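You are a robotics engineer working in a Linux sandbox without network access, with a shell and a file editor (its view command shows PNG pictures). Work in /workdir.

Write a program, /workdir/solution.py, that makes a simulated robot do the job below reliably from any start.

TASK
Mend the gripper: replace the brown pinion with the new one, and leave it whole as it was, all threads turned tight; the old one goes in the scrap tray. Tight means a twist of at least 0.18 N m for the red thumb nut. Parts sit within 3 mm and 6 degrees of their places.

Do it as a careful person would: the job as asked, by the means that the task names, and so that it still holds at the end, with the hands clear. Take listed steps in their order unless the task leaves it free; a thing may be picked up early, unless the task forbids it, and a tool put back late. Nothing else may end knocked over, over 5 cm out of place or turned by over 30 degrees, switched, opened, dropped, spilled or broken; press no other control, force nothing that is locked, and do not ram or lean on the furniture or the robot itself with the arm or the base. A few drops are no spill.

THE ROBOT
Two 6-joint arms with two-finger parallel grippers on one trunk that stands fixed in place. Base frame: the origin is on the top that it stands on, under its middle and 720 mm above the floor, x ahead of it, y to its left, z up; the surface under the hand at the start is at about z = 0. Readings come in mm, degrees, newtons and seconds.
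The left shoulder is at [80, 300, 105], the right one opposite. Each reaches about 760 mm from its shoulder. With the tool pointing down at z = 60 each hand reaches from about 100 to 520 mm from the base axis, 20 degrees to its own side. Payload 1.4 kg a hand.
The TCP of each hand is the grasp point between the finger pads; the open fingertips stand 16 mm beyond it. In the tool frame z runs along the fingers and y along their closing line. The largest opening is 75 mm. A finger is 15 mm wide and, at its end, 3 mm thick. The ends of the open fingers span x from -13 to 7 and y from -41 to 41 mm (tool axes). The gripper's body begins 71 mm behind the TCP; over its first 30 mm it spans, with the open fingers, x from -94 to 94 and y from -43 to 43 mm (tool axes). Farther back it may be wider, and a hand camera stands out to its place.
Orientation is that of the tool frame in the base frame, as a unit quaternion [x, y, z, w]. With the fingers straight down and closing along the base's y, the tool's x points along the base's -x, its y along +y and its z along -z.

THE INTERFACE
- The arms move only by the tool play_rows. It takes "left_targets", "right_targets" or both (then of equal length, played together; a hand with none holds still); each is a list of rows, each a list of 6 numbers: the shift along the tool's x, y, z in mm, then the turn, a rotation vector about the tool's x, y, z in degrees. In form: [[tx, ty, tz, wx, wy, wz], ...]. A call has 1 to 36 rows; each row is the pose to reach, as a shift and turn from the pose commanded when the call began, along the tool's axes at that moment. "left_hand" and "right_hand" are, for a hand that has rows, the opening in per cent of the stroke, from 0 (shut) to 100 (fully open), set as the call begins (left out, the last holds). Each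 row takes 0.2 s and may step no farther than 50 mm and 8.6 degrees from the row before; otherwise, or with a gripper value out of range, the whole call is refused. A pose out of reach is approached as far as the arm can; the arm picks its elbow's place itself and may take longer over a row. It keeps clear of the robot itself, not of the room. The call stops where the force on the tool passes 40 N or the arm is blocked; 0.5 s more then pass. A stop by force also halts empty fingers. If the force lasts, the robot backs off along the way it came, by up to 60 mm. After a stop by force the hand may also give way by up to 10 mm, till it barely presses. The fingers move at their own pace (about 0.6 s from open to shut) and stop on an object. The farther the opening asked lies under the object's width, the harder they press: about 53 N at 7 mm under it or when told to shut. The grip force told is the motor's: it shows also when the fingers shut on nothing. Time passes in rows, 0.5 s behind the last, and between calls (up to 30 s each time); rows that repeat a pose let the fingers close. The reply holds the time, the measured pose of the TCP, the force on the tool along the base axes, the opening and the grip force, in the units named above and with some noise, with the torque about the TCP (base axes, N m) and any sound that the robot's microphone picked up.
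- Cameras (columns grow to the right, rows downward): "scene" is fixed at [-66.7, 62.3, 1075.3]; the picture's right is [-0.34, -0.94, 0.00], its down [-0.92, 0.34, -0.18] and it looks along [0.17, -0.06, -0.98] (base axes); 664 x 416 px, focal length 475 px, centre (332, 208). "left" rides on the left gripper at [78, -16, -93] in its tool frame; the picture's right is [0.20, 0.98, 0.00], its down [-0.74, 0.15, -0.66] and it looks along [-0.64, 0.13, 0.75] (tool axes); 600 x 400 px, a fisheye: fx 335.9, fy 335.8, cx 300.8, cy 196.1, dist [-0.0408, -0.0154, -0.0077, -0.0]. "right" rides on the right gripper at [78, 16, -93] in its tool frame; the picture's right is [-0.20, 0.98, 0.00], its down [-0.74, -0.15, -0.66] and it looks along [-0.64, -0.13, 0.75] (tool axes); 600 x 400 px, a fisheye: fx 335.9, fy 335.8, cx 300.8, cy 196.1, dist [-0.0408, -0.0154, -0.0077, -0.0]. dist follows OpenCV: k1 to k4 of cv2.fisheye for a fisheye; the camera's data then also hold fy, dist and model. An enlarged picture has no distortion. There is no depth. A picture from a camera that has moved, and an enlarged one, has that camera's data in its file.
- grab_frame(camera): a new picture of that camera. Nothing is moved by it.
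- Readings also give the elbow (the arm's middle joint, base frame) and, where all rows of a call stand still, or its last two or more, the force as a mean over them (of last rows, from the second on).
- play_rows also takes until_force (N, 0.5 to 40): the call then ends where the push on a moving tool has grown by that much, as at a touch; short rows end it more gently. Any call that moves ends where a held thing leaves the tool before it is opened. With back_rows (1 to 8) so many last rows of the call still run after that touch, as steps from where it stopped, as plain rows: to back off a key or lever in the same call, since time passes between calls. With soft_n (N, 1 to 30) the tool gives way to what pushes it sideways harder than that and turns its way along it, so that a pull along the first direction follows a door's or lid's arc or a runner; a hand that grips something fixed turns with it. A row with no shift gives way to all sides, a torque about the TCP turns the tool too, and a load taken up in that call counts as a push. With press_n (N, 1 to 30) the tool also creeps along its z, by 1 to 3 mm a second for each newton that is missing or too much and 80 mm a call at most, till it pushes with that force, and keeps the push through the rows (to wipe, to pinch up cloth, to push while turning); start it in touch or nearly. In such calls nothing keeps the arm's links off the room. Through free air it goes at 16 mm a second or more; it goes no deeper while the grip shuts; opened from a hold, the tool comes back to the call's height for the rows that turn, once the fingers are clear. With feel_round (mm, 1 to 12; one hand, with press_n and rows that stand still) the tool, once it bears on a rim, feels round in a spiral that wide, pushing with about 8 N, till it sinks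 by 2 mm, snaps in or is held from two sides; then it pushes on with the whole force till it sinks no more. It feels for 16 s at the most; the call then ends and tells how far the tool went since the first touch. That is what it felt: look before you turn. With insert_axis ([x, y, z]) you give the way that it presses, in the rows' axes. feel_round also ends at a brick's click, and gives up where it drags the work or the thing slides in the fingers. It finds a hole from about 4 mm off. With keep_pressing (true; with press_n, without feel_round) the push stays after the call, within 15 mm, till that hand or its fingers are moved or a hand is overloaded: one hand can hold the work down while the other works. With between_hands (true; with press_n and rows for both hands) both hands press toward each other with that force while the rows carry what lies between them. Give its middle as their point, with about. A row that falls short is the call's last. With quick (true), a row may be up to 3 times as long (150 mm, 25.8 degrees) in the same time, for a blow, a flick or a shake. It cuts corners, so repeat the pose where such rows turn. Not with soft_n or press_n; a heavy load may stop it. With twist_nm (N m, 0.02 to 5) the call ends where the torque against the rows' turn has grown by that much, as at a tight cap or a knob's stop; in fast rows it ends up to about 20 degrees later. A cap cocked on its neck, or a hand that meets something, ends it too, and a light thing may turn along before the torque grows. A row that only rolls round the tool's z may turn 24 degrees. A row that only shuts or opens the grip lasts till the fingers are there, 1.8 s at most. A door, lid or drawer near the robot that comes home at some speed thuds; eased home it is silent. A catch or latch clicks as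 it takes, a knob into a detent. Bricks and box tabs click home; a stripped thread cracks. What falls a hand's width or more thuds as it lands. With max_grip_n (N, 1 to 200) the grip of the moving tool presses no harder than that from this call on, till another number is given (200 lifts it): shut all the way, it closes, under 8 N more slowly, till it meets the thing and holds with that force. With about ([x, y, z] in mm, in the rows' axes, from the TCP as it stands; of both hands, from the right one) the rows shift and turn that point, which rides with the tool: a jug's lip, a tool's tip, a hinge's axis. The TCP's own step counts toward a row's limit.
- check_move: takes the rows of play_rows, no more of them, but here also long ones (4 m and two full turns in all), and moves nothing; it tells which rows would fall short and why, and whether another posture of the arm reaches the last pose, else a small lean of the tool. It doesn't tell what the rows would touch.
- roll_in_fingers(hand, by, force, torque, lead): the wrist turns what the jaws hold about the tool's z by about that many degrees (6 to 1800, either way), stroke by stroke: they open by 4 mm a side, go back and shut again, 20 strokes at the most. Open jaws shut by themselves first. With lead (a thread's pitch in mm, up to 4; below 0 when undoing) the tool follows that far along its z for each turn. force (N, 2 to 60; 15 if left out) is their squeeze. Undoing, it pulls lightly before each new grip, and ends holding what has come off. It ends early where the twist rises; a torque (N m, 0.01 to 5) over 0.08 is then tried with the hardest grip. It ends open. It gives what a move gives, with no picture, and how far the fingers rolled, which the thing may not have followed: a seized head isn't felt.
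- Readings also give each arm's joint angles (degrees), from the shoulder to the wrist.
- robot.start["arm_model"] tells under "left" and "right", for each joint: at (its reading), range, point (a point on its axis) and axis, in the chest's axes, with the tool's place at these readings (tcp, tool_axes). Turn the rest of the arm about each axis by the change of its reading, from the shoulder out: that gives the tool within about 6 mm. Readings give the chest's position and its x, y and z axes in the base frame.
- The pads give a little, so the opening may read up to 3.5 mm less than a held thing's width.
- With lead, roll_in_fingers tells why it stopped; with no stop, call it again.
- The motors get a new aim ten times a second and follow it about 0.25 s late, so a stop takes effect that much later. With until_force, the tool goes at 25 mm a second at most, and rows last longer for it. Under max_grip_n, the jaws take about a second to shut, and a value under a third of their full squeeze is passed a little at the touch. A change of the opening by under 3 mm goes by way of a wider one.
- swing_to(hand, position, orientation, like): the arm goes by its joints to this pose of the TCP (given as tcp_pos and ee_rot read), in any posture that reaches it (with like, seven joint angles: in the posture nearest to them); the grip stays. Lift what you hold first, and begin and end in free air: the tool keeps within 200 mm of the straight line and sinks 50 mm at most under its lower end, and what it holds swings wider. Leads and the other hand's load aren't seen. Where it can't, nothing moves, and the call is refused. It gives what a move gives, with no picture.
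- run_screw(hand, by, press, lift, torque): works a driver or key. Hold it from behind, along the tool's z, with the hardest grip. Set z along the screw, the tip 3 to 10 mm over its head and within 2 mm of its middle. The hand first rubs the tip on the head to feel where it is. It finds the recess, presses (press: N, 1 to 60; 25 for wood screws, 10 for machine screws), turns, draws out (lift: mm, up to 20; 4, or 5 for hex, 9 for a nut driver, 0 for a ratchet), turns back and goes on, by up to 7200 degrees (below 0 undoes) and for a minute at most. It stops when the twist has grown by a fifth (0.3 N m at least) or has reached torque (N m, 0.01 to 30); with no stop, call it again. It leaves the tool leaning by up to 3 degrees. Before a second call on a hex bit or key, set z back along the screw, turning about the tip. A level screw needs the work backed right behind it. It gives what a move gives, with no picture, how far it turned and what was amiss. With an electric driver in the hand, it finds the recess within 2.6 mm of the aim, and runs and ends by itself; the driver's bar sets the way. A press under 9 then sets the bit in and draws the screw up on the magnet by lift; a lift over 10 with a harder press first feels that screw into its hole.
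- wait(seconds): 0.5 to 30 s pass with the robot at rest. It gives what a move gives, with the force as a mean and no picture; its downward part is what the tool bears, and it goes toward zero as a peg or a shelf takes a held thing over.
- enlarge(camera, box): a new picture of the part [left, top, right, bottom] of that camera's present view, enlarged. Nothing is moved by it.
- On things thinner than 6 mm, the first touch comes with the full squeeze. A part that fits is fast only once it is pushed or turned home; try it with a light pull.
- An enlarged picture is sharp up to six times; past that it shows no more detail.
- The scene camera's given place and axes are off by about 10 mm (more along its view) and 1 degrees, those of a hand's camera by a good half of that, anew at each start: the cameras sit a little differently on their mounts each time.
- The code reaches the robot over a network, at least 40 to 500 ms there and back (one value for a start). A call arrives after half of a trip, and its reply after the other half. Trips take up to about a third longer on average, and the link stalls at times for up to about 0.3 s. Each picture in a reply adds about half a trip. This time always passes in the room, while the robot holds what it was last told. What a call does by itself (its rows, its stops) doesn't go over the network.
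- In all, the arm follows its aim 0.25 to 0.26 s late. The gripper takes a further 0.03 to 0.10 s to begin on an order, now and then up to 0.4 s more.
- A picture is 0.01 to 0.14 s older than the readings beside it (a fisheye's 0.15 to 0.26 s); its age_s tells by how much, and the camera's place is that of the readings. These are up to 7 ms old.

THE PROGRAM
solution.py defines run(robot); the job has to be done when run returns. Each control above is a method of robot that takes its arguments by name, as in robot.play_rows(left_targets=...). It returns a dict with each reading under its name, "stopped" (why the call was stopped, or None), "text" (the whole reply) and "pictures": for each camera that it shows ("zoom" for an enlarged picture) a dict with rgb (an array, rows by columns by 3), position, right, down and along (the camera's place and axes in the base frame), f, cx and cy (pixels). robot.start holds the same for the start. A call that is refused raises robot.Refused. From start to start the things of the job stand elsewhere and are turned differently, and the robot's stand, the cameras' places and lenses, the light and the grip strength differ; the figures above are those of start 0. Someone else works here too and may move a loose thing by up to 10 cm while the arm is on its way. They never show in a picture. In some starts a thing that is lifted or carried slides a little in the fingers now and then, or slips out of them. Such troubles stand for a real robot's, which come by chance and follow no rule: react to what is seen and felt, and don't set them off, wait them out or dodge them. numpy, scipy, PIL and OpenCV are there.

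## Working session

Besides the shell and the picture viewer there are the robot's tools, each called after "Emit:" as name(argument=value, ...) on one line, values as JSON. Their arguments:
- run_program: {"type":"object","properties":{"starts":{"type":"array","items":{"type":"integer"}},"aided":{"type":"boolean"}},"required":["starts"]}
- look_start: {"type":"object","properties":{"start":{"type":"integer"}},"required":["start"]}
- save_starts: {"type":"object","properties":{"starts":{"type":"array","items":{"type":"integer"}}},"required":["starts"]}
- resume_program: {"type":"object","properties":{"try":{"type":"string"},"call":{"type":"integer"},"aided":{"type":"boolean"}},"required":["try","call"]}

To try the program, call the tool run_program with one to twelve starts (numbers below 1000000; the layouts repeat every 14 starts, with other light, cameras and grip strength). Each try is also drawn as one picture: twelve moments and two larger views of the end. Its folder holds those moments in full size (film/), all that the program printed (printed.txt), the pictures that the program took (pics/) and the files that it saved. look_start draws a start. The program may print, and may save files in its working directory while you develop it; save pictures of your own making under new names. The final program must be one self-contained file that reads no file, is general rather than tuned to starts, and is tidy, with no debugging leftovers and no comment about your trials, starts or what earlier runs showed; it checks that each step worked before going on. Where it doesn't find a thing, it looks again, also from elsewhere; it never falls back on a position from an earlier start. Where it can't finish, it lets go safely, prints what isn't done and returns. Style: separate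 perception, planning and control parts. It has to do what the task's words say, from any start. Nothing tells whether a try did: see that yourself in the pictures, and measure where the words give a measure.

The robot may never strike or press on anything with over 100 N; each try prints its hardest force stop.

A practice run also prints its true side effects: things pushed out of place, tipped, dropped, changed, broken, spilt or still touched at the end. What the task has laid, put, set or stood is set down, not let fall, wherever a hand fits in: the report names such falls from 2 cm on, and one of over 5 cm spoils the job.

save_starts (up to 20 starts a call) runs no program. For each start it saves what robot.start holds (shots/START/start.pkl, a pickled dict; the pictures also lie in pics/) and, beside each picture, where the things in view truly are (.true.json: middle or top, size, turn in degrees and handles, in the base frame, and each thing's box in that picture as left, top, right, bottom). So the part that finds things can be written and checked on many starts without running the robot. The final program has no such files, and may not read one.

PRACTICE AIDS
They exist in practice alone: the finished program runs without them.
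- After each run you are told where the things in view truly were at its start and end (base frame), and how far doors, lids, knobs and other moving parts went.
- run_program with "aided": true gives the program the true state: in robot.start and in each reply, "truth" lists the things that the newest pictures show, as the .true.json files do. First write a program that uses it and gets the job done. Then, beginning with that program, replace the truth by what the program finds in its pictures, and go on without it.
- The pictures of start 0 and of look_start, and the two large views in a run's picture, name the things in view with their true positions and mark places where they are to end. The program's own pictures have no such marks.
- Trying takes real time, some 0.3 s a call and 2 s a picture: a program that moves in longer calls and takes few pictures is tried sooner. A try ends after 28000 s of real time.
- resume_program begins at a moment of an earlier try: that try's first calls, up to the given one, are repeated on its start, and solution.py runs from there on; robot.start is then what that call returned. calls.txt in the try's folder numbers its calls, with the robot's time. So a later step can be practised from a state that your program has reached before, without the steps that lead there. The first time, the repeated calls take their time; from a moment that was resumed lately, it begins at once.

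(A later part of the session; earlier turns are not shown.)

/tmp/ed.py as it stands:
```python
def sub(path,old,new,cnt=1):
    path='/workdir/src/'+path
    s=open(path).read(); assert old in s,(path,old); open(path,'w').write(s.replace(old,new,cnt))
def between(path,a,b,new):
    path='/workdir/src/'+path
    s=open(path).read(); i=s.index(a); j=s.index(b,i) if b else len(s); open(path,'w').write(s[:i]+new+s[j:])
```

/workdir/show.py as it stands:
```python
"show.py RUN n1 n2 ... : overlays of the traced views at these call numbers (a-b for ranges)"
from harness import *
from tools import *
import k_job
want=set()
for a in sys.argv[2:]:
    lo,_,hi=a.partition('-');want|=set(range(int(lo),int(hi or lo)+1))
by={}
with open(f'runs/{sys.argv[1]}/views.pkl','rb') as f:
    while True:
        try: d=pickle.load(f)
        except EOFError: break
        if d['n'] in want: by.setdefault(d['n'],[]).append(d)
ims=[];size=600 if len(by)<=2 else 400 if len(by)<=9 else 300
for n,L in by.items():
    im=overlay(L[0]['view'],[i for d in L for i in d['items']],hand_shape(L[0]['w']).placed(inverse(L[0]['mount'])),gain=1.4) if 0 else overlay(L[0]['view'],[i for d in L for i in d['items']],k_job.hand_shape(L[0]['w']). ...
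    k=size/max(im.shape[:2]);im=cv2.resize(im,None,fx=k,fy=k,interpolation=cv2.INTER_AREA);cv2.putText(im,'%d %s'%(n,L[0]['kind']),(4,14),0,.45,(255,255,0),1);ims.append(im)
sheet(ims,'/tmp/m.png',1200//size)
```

Emit:
run_program(starts=[14,15,16,19,22,23,25,26], aided=true)

```text
start 14: the program crashed; ended at 40 s after 22 calls; force stops 0; side effects: none; picture: runs/024_start14/film.png
truly, at the start (base frame, mm): gripper body middle [198.0, -205.0, 31.0], turned -2.0 degrees; new pinion middle [49.0, -535.0, 5.0], turned 100.0 degrees; yellow jaw middle [186.0, -194.0, 52.0], turned -2.0 degrees; yellow jaw middle [210.0, -217.0, 52.0], turned 178.0 degrees; slotted cover middle [198.0, -205.0, 53.0], turned -2.0 degrees; red thumb nut middle [140.0, -203.0, 69.0], turned -2.0 degrees; red thumb nut middle [256.0, -208.0, 69.0], turned -2.0 degrees; brown pinion middle [198.0, -205.0, 33.0], turned -2.0 degrees; leaflet middle [486.0, -97.0, 133.0], turned -103.0 degrees; scrap tray middle [112.0, 156.0, 14.0], turned -83.0 degrees
truly, at the end (base frame, mm): gripper body middle [198.0, -205.0, 31.0], turned -2.0 degrees; new pinion middle [49.0, -535.0, 5.0], turned 100.0 degrees; yellow jaw middle [186.0, -194.0, 52.0], turned -2.0 degrees; yellow jaw middle [210.0, -217.0, 52.0], turned 178.0 degrees; slotted cover middle [198.0, -205.0, 53.0], turned -2.0 degrees; red thumb nut middle [140.0, -203.0, 69.0], turned -2.0 degrees; red thumb nut middle [256.0, -208.0, 69.0], turned -2.0 degrees; brown pinion middle [198.0, -205.0, 33.0], turned -2.0 degrees; grip scrap top [112.0, 156.0, 4.0], turned -83.0 degrees; leaflet middle [486.0, -97.0, 133.0], turned -103.0 degrees; scrap tray middle [112.0, 156.0, 14.0], turned -83.0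 degrees
Traceback (most recent call last):
  File "solution.py", line 5, in run
    k_job.run(Rec(robot))
    ~~~~~~~~~^^^^^^^^^^^^
  File "/workdir/src/k_job.py", line 166, in run
    job.prepare()
    ~~~~~~~~~~~^^
  File "/workdir/src/k_job.py", line 51, in prepare
    raise Setback("the gripper doesn't show clearly")
f_arm.Setback: the gripper doesn't show clearly

start 15: the program ran to its end; ended at 1211 s after 776 calls; force stops 0; side effects: none; picture: runs/024_start15/film.png
truly, at the start (base frame, mm): gripper body middle [301.0, 204.0, 31.0], turned -161.0 degrees; new pinion middle [205.0, 67.0, 5.0], turned -46.0 degrees; yellow jaw middle [316.0, 198.0, 52.0], turned -161.0 degrees; yellow jaw middle [285.0, 210.0, 52.0], turned 19.0 degrees; slotted cover middle [301.0, 204.0, 53.0], turned -161.0 degrees; red thumb nut middle [355.0, 224.0, 69.0], turned -161.0 degrees; red thumb nut middle [246.0, 185.0, 69.0], turned -161.0 degrees; brown pinion middle [301.0, 204.0, 33.0], turned -161.0 degrees; grip scrap top [193.0, 362.0, 4.0], turned -91.0 degrees; leaflet middle [523.0, 154.0, 133.0], turned -91.0 degrees; scrap tray middle [193.0, 362.0, 14.0], turned -91.0 degrees
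truly, at the end (base frame, mm): gripper body middle [299.0, 206.0, 31.0], turned -166.0 degrees; new pinion middle [299.0, 206.0, 33.0], turned -78.0 degrees; yellow jaw middle [313.0, 198.0, 52.0], turned -166.0 degrees; yellow jaw middle [284.0, 214.0, 52.0], turned 14.0 degrees; slotted cover middle [299.0, 206.0, 53.0], turned -166.0 degrees; red thumb nut middle [355.0, 220.0, 69.0], turned 162.0 degrees; red thumb nut middle [242.0, 192.0, 69.0], turned 123.0 degrees; brown pinion middle [193.0, 363.0, 9.0], turned -46.0 degrees; grip scrap top [193.0, 362.0, 4.0], turned -91.0 degrees; scrap tray middle [193.0, 362.0, 14.0], turned -91.0 degrees; leaflet middle [523.0, 154.0, 133.0], turned -91.0 degrees

start 16: the program ran to its end; ended at 1268 s after 738 calls; force stops 0; side effects: none; picture: runs/024_start16/film.png
truly, at the start (base frame, mm): gripper body middle [71.0, -521.0, 31.0], turned -91.0 degrees; new pinion middle [-45.0, -566.0, 5.0], turned -111.0 degrees; yellow jaw middle [82.0, -508.0, 52.0], turned -91.0 degrees; yellow jaw middle [60.0, -533.0, 52.0], turned 89.0 degrees; slotted cover middle [71.0, -521.0, 53.0], turned -91.0 degrees; red thumb nut middle [71.0, -463.0, 69.0], turned -91.0 degrees; red thumb nut middle [70.0, -579.0, 69.0], turned -91.0 degrees; grip scrap top [233.0, -145.0, 4.0], turned -86.0 degrees; leaflet middle [429.0, -351.0, 133.0], turned -100.0 degrees; scrap tray middle [233.0, -145.0, 14.0], turned -86.0 degrees
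truly, at the end (base frame, mm): gripper body middle [73.0, -517.0, 31.0], turned -88.0 degrees; new pinion middle [73.0, -517.0, 33.0], turned 89.0 degrees; yellow jaw middle [84.0, -505.0, 52.0], turned -88.0 degrees; yellow jaw middle [63.0, -529.0, 52.0], turned 92.0 degrees; slotted cover middle [74.0, -518.0, 53.0], turned -88.0 degrees; red thumb nut middle [72.0, -459.0, 69.0], turned -120.0 degrees; red thumb nut middle [75.0, -575.0, 69.0], turned -117.0 degrees; brown pinion middle [235.0, -144.0, 9.0], turned 111.0 degrees; grip scrap top [233.0, -145.0, 4.0], turned -86.0 degrees; leaflet middle [429.0, -351.0, 133.0], turned -100.0 degrees; scrap tray middle [233.0, -145.0, 14.0], turned -86.0 degrees

start 19: the program crashed; ended at 111 s after 68 calls; force stops 0; side effects: none; picture: runs/024_start19/film.png
truly, at the start (base frame, mm): gripper body middle [303.0, 194.0, 31.0], turned -113.0 degrees; yellow jaw middle [318.0, 201.0, 52.0], turned -113.0 degrees; yellow jaw middle [288.0, 186.0, 52.0], turned 67.0 degrees; slotted cover middle [303.0, 194.0, 53.0], turned -113.0 degrees; red thumb nut middle [326.0, 247.0, 69.0], turned -113.0 degrees; red thumb nut middle [280.0, 140.0, 69.0], turned -113.0 degrees; brown pinion middle [303.0, 194.0, 33.0], turned -113.0 degrees; leaflet middle [519.0, 277.0, 133.0], turned -90.0 degrees; scrap tray middle [183.0, 433.0, 14.0], turned -102.0 degrees
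truly, at the end (base frame, mm): gripper body middle [303.0, 194.0, 31.0], turned -113.0 degrees; new pinion middle [95.0, -166.0, 5.0], turned -2.0 degrees; yellow jaw middle [318.0, 201.0, 52.0], turned -113.0 degrees; yellow jaw middle [288.0, 186.0, 52.0], turned 67.0 degrees; slotted cover middle [303.0, 194.0, 53.0], turned -113.0 degrees; red thumb nut middle [326.0, 247.0, 69.0], turned -113.0 degrees; red thumb nut middle [280.0, 140.0, 69.0], turned -113.0 degrees; brown pinion middle [303.0, 194.0, 33.0], turned -113.0 degrees
Traceback (most recent call last):
  File "solution.py", line 5, in run
    k_job.run(Rec(robot))
    ~~~~~~~~~^^^^^^^^^^^^
  File "/workdir/src/k_job.py", line 166, in run
    job.prepare()
    ~~~~~~~~~~~^^
  File "/workdir/src/k_job.py", line 60, in prepare
    handler.search(thing)
    ~~~~~~~~~~~~~~^^^^^^^
  File "/workdir/src/i_handling.py", line 53, in search
    raise Setback(f"the {thing.name} is nowhere to be seen")
f_arm.Setback: the new pinion is nowhere to be seen

start 22: the program crashed; ended at 39 s after 19 calls; force stops 0; side effects: none; picture: runs/024_start22/film.png
truly, at the start (base frame, mm): gripper body middle [141.0, -106.0, 31.0], turned -47.0 degrees; new pinion middle [231.0, -220.0, 5.0], turned 114.0 degrees; yellow jaw middle [141.0, -89.0, 52.0], turned -47.0 degrees; yellow jaw middle [142.0, -123.0, 52.0], turned 133.0 degrees; slotted cover middle [141.0, -106.0, 53.0], turned -47.0 degrees; red thumb nut middle [102.0, -64.0, 69.0], turned -47.0 degrees; red thumb nut middle [181.0, -148.0, 69.0], turned -47.0 degrees; brown pinion middle [141.0, -106.0, 33.0], turned -47.0 degrees; grip scrap top [119.0, 94.0, 4.0], turned -108.0 degrees; leaflet middle [482.0, -109.0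, 133.0], turned -104.0 degrees; scrap tray middle [119.0, 94.0, 14.0], turned -108.0 degrees
truly, at the end (base frame, mm): gripper body middle [141.0, -106.0, 31.0], turned -47.0 degrees; new pinion middle [231.0, -220.0, 5.0], turned 114.0 degrees; yellow jaw middle [141.0, -89.0, 52.0], turned -47.0 degrees; yellow jaw middle [142.0, -123.0, 52.0], turned 133.0 degrees; slotted cover middle [141.0, -106.0, 53.0], turned -47.0 degrees; red thumb nut middle [102.0, -64.0, 69.0], turned -47.0 degrees; red thumb nut middle [181.0, -148.0, 69.0], turned -47.0 degrees; brown pinion middle [141.0, -106.0, 33.0], turned -47.0 degrees; grip scrap top [119.0, 94.0, 4.0], turned -108.0 degrees; scrap tray middle [119.0, 94.0, 14.0], turned -108.0 degrees; leaflet middle [482.0, -109.0, 133.0], turned -104.0 degrees
Traceback (most recent call last):
  File "solution.py", line 5, in run
    k_job.run(Rec(robot))
    ~~~~~~~~~^^^^^^^^^^^^
  File "/workdir/src/k_job.py", line 166, in run
    job.prepare()
    ~~~~~~~~~~~^^
  File "/workdir/src/k_job.py", line 45, in prepare
    eye.check_fingers()
    ~~~~~~~~~~~~~~~~~^^
  File "/workdir/src/h_looking.py", line 55, in check_fingers
    raise Setback("the fingers don't show clearly")
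f_arm.Setback: the fingers don't show clearly

start 23: the program crashed; ended at 773 s after 394 calls; force stops 0; side effects: none; picture: runs/024_start23/film.png
truly, at the start (base frame, mm): gripper body middle [122.0, -476.0, 31.0], turned -167.0 degrees; new pinion middle [147.0, -311.0, 5.0], turned 115.0 degrees; yellow jaw middle [137.0, -484.0, 52.0], turned -167.0 degrees; yellow jaw middle [108.0, -468.0, 52.0], turned 13.0 degrees; slotted cover middle [122.0, -476.0, 53.0], turned -167.0 degrees; red thumb nut middle [179.0, -464.0, 69.0], turned -167.0 degrees; red thumb nut middle [66.0, -489.0, 69.0], turned -167.0 degrees; brown pinion middle [122.0, -476.0, 33.0], turned -167.0 degrees; grip scrap top [69.0, -160.0, 4.0], turned 150.0 degrees; leaflet middle [419.0, -292.0, 133.0], turned -83.0 degrees; scrap tray middle [69.0, -160.0, 14.0], turned 150.0 degrees
truly, at the end (base frame, mm): gripper body middle [122.0, -476.0, 31.0], turned -167.0 degrees; new pinion middle [147.0, -311.0, 5.0], turned 115.0 degrees; yellow jaw middle [136.0, -484.0, 52.0], turned -167.0 degrees; yellow jaw middle [107.0, -468.0, 52.0], turned 13.0 degrees; slotted cover middle [122.0, -476.0, 53.0], turned -167.0 degrees; red thumb nut middle [135.0, -582.0, 16.0], turned 134.0 degrees; red thumb nut middle [63.0, -598.0, 16.0], turned 157.0 degrees; brown pinion middle [122.0, -476.0, 33.0], turned -167.0 degrees; grip scrap top [69.0, -160.0, 4.0], turned 150.0 degrees; scrap tray middle [69.0, -160.0, 14.0], turned 150.0 degrees; leaflet middle [419.0, -292.0, 133.0], turned -83.0 degrees
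Traceback (most recent call last):
  File "/workdir/src/k_job.py", line 151, in work
    self.recover(troubled)
    ~~~~~~~~~~~~^^^^^^^^^^
  File "/workdir/src/k_job.py", line 141, in recover
    self.handler.find_again(thing)
    ~~~~~~~~~~~~~~~~~~~~~~~^^^^^^^
  File "/workdir/src/i_handling.py", line 277, in find_again
    self.approach(site.body, lambda: flat(z=20) @ part.seat @ self.grip_in_body(part), None)
    ~~~~~~~~~~~~~^^^^^^^^^^^^^^^^^^^^^^^^^^^^^^^^^^^^^^^^^^^^^^^^^^^^^^^^^^^^^^^^^^^^^^^^^^^
  File "/workdir/src/i_handling.py", line 68, in approach
    raise Setback(f"the {thing.name} can't be pinned down")
f_arm.Setback: the gripper can't be pinned down

The above exception was the direct cause of the following exception:

Traceback (most recent call last):
  File "solution.py", line 5, in run
    k_job.run(Rec(robot))
    ~~~~~~~~~^^^^^^^^^^^^
  File "/workdir/src/k_job.py", line 167, in run
    job.work()
    ~~~~~~~~^^
  File "/workdir/src/k_job.py", line 160, in work
    raise Setback(f"could not {description}: {trouble}") from trouble
f_arm.Setback: could not take out the jaw: the gripper can't be pinned down

start 25: the program crashed; ended at 52 s after 32 calls; force stops 0; side effects: none; picture: runs/024_start25/film.png
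truly, at the start (base frame, mm): gripper body middle [203.0, 215.0, 31.0], turned -95.0 degrees; new pinion middle [95.0, 134.0, 5.0], turned -104.0 degrees; yellow jaw middle [215.0, 227.0, 52.0], turned -95.0 degrees; yellow jaw middle [191.0, 204.0, 52.0], turned 85.0 degrees; slotted cover middle [203.0, 215.0, 53.0], turned -95.0 degrees; red thumb nut middle [207.0, 273.0, 69.0], turned -95.0 degrees; red thumb nut middle [198.0, 158.0, 69.0], turned -95.0 degrees; brown pinion middle [203.0, 215.0, 33.0], turned -95.0 degrees; grip scrap top [156.0, 456.0, 4.0], turned -113.0 degrees; leaflet middle [430.0, 294.0, 133.0], turned -69.0 degrees; scrap tray middle [156.0, 456.0, 14.0], turned -113.0 degrees
truly, at the end (base frame, mm): gripper body middle [203.0, 215.0, 31.0], turned -95.0 degrees; new pinion middle [95.0, 134.0, 5.0], turned -104.0 degrees; yellow jaw middle [215.0, 227.0, 52.0], turned -95.0 degrees; yellow jaw middle [191.0, 204.0, 52.0], turned 85.0 degrees; slotted cover middle [203.0, 215.0, 53.0], turned -95.0 degrees; red thumb nut middle [207.0, 273.0, 69.0], turned -95.0 degrees; red thumb nut middle [198.0, 158.0, 69.0], turned -95.0 degrees; brown pinion middle [203.0, 215.0, 33.0], turned -95.0 degrees; grip scrap top [156.0, 456.0, 4.0], turned -113.0 degrees; leaflet middle [430.0, 294.0, 133.0], turned -69.0 degrees; scrap tray middle [156.0, 456.0, 14.0], turned -113.0 degrees
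Traceback (most recent call last):
  File "solution.py", line 5, in run
    k_job.run(Rec(robot))
    ~~~~~~~~~^^^^^^^^^^^^
  File "/workdir/src/k_job.py", line 166, in run
    job.prepare()
    ~~~~~~~~~~~^^
  File "/workdir/src/k_job.py", line 45, in prepare
    eye.check_fingers()
    ~~~~~~~~~~~~~~~~~^^
  File "/workdir/src/h_looking.py", line 55, in check_fingers
    raise Setback("the fingers don't show clearly")
f_arm.Setback: the fingers don't show clearly

start 26: the program ran to its end; ended at 1346 s after 909 calls; force stops 0; side effects: none; picture: runs/024_start26/film.png
truly, at the start (base frame, mm): gripper body middle [179.0, 201.0, 31.0], turned -80.0 degrees; new pinion middle [119.0, 66.0, 5.0], turned 21.0 degrees; yellow jaw middle [188.0, 216.0, 52.0], turned -80.0 degrees; yellow jaw middle [171.0, 187.0, 52.0], turned 100.0 degrees; slotted cover middle [179.0, 201.0, 53.0], turned -80.0 degrees; red thumb nut middle [169.0, 258.0, 69.0], turned -80.0 degrees; red thumb nut middle [190.0, 144.0, 69.0], turned -80.0 degrees; brown pinion middle [179.0, 201.0, 33.0], turned -80.0 degrees; grip scrap top [238.0, 420.0, 4.0], turned -132.0 degrees; scrap tray middle [238.0, 420.0, 14.0], turned -132.0 degrees; leaflet middle [487.0, 369.0, 133.0], turned -104.0 degrees
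truly, at the end (base frame, mm): gripper body middle [184.0, 206.0, 31.0], turned -72.0 degrees; new pinion middle [184.0, 206.0, 33.0], turned 15.0 degrees; yellow jaw middle [191.0, 221.0, 52.0], turned -73.0 degrees; yellow jaw middle [177.0, 191.0, 52.0], turned 107.0 degrees; slotted cover middle [184.0, 206.0, 53.0], turned -72.0 degrees; red thumb nut middle [166.0, 261.0, 69.0], turned -105.0 degrees; red thumb nut middle [202.0, 151.0, 69.0], turned -143.0 degrees; brown pinion middle [239.0, 419.0, 9.0], turned -28.0 degrees; grip scrap top [238.0, 420.0, 4.0], turned -132.0 degrees; scrap tray middle [238.0, 420.0, 14.0], turned -132.0 degrees; leaflet middle [487.0, 369.0, 133.0], turned -104.0 degrees
```

```bash
cd /workdir
for s in 15 16 26; do echo "--- $s"; grep -a "^==\|^!!\|route:\|^cal\|fingers" runs/024_start$s/log.txt | cut -d'|' -f1,2 | sed 's/|.*body/| body/' | cut -c1-135 | awk -F'|' '/^==/{print $1;next}{print}'; done
```

```text
--- 15
  #30 fingers s0.96 n152 
  #32 fingers s0.92 n180 
cal [  -2.04    0.11    0.02    0.      0.36   -1.06   -0.7    -3.54    0.31   -0.03   -0.      0.15   -1.54    4.85    2.42    0.34   
== #41 t69 real111 cpu15 mem185 make room round the gripper 
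== #41 t69 real111 cpu15 mem185 take out the thumb nut 
== #130 t241 real430 cpu23 mem185 take out the thumb nut 
== #211 t400 real701 cpu30 mem185 take out the cover 
== #246 t448 real763 cpu33 mem201 take out the jaw 
== #277 t491 real817 cpu36 mem202 take out the jaw 
== #306 t527 real867 cpu38 mem202 take out the brown pinion 
== #337 t567 real919 cpu41 mem202 put in the new pinion 
== #371 t608 real976 cpu45 mem202 put in the jaw 
== #407 t651 real1041 cpu49 mem202 put in the jaw 
== #435 t687 real1098 cpu54 mem202 put in the cover 
== #474 t744 real1180 cpu60 mem202 put in the thumb nut 
!! setback put in the thumb nut | the nut doesn't show on its stud 
== #608 t956 real1616 cpu69 mem202 put in the thumb nut 
== #613 t962 real1624 cpu70 mem202 put in the thumb nut 
== #631 t983 real1660 cpu74 mem202 put in the thumb nut 
--- 16
  #16 fingers s0.98 n144 
  #18 fingers s0.57 n185 
cal [  -4.2     0.39   -0.83    0.      1.03   -0.67    1.05    0.17    1.66   -0.19   -0.02    0.13    9.9    -1.56  -10.67    0.14   
== #27 t48 real80 cpu10 mem175 make room round the gripper 
== #27 t48 real80 cpu10 mem175 take out the thumb nut 
== #114 t230 real412 cpu18 mem176 take out the thumb nut 
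== #202 t411 real705 cpu26 mem176 take out the cover 
== #233 t456 real762 cpu30 mem176 take out the jaw 
== #264 t499 real818 cpu32 mem198 take out the jaw 
== #296 t542 real872 cpu35 mem198 take out the brown pinion 
== #328 t592 real936 cpu37 mem198 put in the new pinion 
== #363 t646 real1008 cpu41 mem198 put in the jaw 
== #401 t697 real1079 cpu46 mem198 put in the jaw 
== #461 t777 real1204 cpu53 mem198 put in the cover 
== #506 t840 real1297 cpu59 mem198 put in the thumb nut 
== #621 t1051 real1690 cpu69 mem198 put in the thumb nut 
--- 26
  #30 fingers s0.98 n151 
  #32 fingers s0.93 n186 
cal [ -3.65   0.21  -0.43   0.     0.24  -0.67   0.72  -1.63  -0.17  -0.04  -0.01   0.14   2.52   2.58  -0.54   0.2    0.33   0.41 177.
== #41 t69 real105 cpu15 mem185 make room round the gripper 
== #53 t91 real136 cpu16 mem185 take out the thumb nut 
== #211 t339 real594 cpu30 mem185 take out the thumb nut 
== #296 t504 real868 cpu38 mem185 take out the cover 
== #327 t543 real923 cpu42 mem185 take out the jaw 
== #355 t578 real969 cpu45 mem203 take out the jaw 
== #388 t619 real1022 cpu47 mem203 take out the brown pinion 
== #419 t659 real1075 cpu50 mem203 put in the new pinion 
   route: best room -75
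   route: best room -75
   route: best room -89
== #453 t703 real1140 cpu54 mem203 put in the jaw 
== #491 t748 real1204 cpu58 mem203 put in the jaw 
== #527 t791 real1269 cpu63 mem203 put in the cover 
!! setback put in the cover | the fingers shut to 57 mm on the cover 
== #539 t806 real1285 cpu64 mem203 put in the cover 
== #543 t810 real1292 cpu65 mem203 put in the cover 
== #578 t853 real1358 cpu70 mem203 put in the thumb nut 
== #700 t1052 real1725 cpu80 mem203 put in the thumb nut 
!! setback put in the thumb nut | the arm stopped (out of reach) 
== #844 t1266 real2110 cpu89 mem203 put in the thumb nut 
== #851 t1272 real2119 cpu91 mem203 put in the thumb nut 
```

```bash
cd /workdir && for s in 14 22 25; do echo "--- $s"; cut -c1-150 runs/024_start$s/log.txt | grep -v "spot.* 0\.[0-3]"; done; echo --- 19;  cut -c1-150 runs/024_start19/log.txt | grep -v "spot.* 0\.[0-3]"; python3 show.py 024_start14 17-22; cp /tmp/m.png /tmp/m1.png;  python3 show.py 024_start22 17-19; cp /tmp/m.png /tmp/m2.png; python3 show.py 024_start25 30-32; cp /tmp/m.png /tmp/m3.png; python3 - <<'E'
import cv2,numpy as np
a=[cv2.imread('/tmp/m%d.png'%i) for i in (1,2,3)]
print([x.shape for x in a])
E
```

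```text
--- 14
   spot gripper 0.80 s0.82 n226 g1.00 [ 199.82 -211.16   -8.29]
   spot gripper 0.80 s0.80 n296 g1.00 [ 192.58 -212.66  -11.8 ]
   spot gripper 0.79 s0.79 n295 g1.00 [ 192.6  -212.64  -11.82]
   spot gripper 0.60 s0.60 n281 g1.00 [ 188.55 -209.17   -9.73]
   spot gripper 0.61 s0.61 n287 g1.00 [ 188.41 -210.81   -9.2 ]
   spot gripper 0.44 s0.44 n198 g0.81 [ 187.16 -224.34   -4.86]
  #17 fingers s0.96 n149 
  #19 fingers s0.74 n211 
   spot gripper 0.52 s0.52 n430 g1.00 [ 226.42 -209.69   -1.94]
  #22 close gripper s0.40 n1022 [13.15 -0.7  -2.17 -1.18  0.25  0.18]
--- 22
   spot gripper 0.72 s0.72 n282 g1.00 [ 148.88 -101.82   -1.2 ]
   spot gripper 0.74 s0.74 n280 g0.90 [ 148.95 -102.1    -1.1 ]
   spot gripper 0.79 s0.79 n231 g1.00 [144.42 -92.67   3.36]
   spot gripper 0.67 s0.67 n206 g0.81 [ 147.91 -115.44   -6.69]
  #17 fingers s0.96 n148 
  #19 fingers s0.51 n193 
--- 25
   spot gripper 0.74 s0.74 n293 g1.00 [209.   242.14 -17.62]
   spot gripper 0.74 s0.74 n293 g1.00 [209.03 242.12 -17.11]
   spot gripper 0.71 s0.71 n256 g1.00 [184.82 250.92 -23.32]
   spot gripper 0.69 s0.69 n271 g1.00 [185.76 250.85 -22.89]
   spot gripper 0.55 s0.55 n226 g1.00 [159.64 247.4   -5.03]
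   spot gripper 0.47 s0.47 n238 g0.98 [143.07 232.73  -9.34]
   spot gripper 0.48 s0.48 n237 g1.00 [143.05 234.55  -8.57]
  #30 fingers s0.93 n144 
  #32 fingers s0.22 n211 
--- 19
   spot gripper 0.44 s0.44 n212 g0.90 [288.66 154.3   -4.42]
   spot gripper 0.44 s0.44 n212 g0.92 [288.66 154.3   -4.42]
   spot gripper 0.71 s0.71 n302 g1.00 [301.23 187.16   0.83]
   spot gripper 0.45 s0.45 n150 g0.92 [ -8.18 -46.91   2.01]
   spot gripper 0.70 s0.70 n298 g1.00 [301.35 187.23   1.29]
   spot gripper 0.51 s0.58 n200 g1.00 [297.41 190.64  -1.22]
   spot gripper 0.53 s0.59 n200 g1.00 [297.75 190.65  -1.13]
   spot gripper 0.77 s0.77 n296 g1.00 [305.64 185.26  -0.12]
   spot gripper 0.77 s0.77 n299 g1.00 [305.61 185.24  -0.32]
   spot gripper 0.59 s0.59 n246 g1.00 [309.94 190.29   0.44]
  #30 fingers s0.94 n152 
  #32 fingers s0.69 n185 
   spot gripper 0.69 s0.69 n453 g1.00 [311.01 191.27  -3.95]
   spot gripper 0.70 s0.70 n459 g1.00 [311.09 191.13  -3.88]
  #35 close gripper s0.80 n816 [-0.38  0.37 -4.05  1.39  0.06  0.13]
  #37 close gripper s0.80 n784 [ 0.25 -0.38 -0.16 -0.07  0.03  0.05]
  #39 close gripper s0.78 n847 [ 3.82 -2.18  0.31 -0.49 -0.93 -0.15]
  #41 close gripper s0.73 n918 [ 0.69 -2.41 -0.59 -0.17 -0.08  0.08]
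cal [  -5.91    0.6    -1.6     0.     -1.49    0.71    2.2    -1.14    0.67    0.33   -0.      0.23  -10.42   -1.95    4.44    0.24    0.29    1.45  
   spot scrap tray 0.40 s0.64 n35 g0.96 [190.53 412.99  -2.06]
   spot scrap tray 0.95 s0.95 n64 g1.00 [193.95 422.17 -11.86]
   spot scrap tray 0.93 s0.93 n62 g1.00 [196.96 429.13  -6.51]
[(400, 1200, 3), (600, 1200, 3), (600, 1200, 3)]
```

```bash
cd /workdir && ls && wc -l src/*.py
```

```text
__pycache__
dev.py
exp.py
harness.py
mkdev.py
mont.py
pics
runs
shots
show.py
solution.py
src
start0
t1.py
t10.py
t11.py
t12.py
t13.py
t14.py
t15.py
t16.py
t17.py
t18.py
t19.py
t2.py
t20.py
t21.py
t3.py
t4.py
t5.py
t6.py
t7.py
t8.py
t9.py
tools.py
   212 src/a_geometry.py
   149 src/b_parts.py
   186 src/c_view.py
   156 src/d_kinematics.py
   217 src/e_finding.py
   220 src/f_arm.py
   163 src/g_planning.py
   126 src/h_looking.py
   282 src/i_handling.py
   217 src/j_screwing.py
   167 src/k_job.py
  2095 total
```

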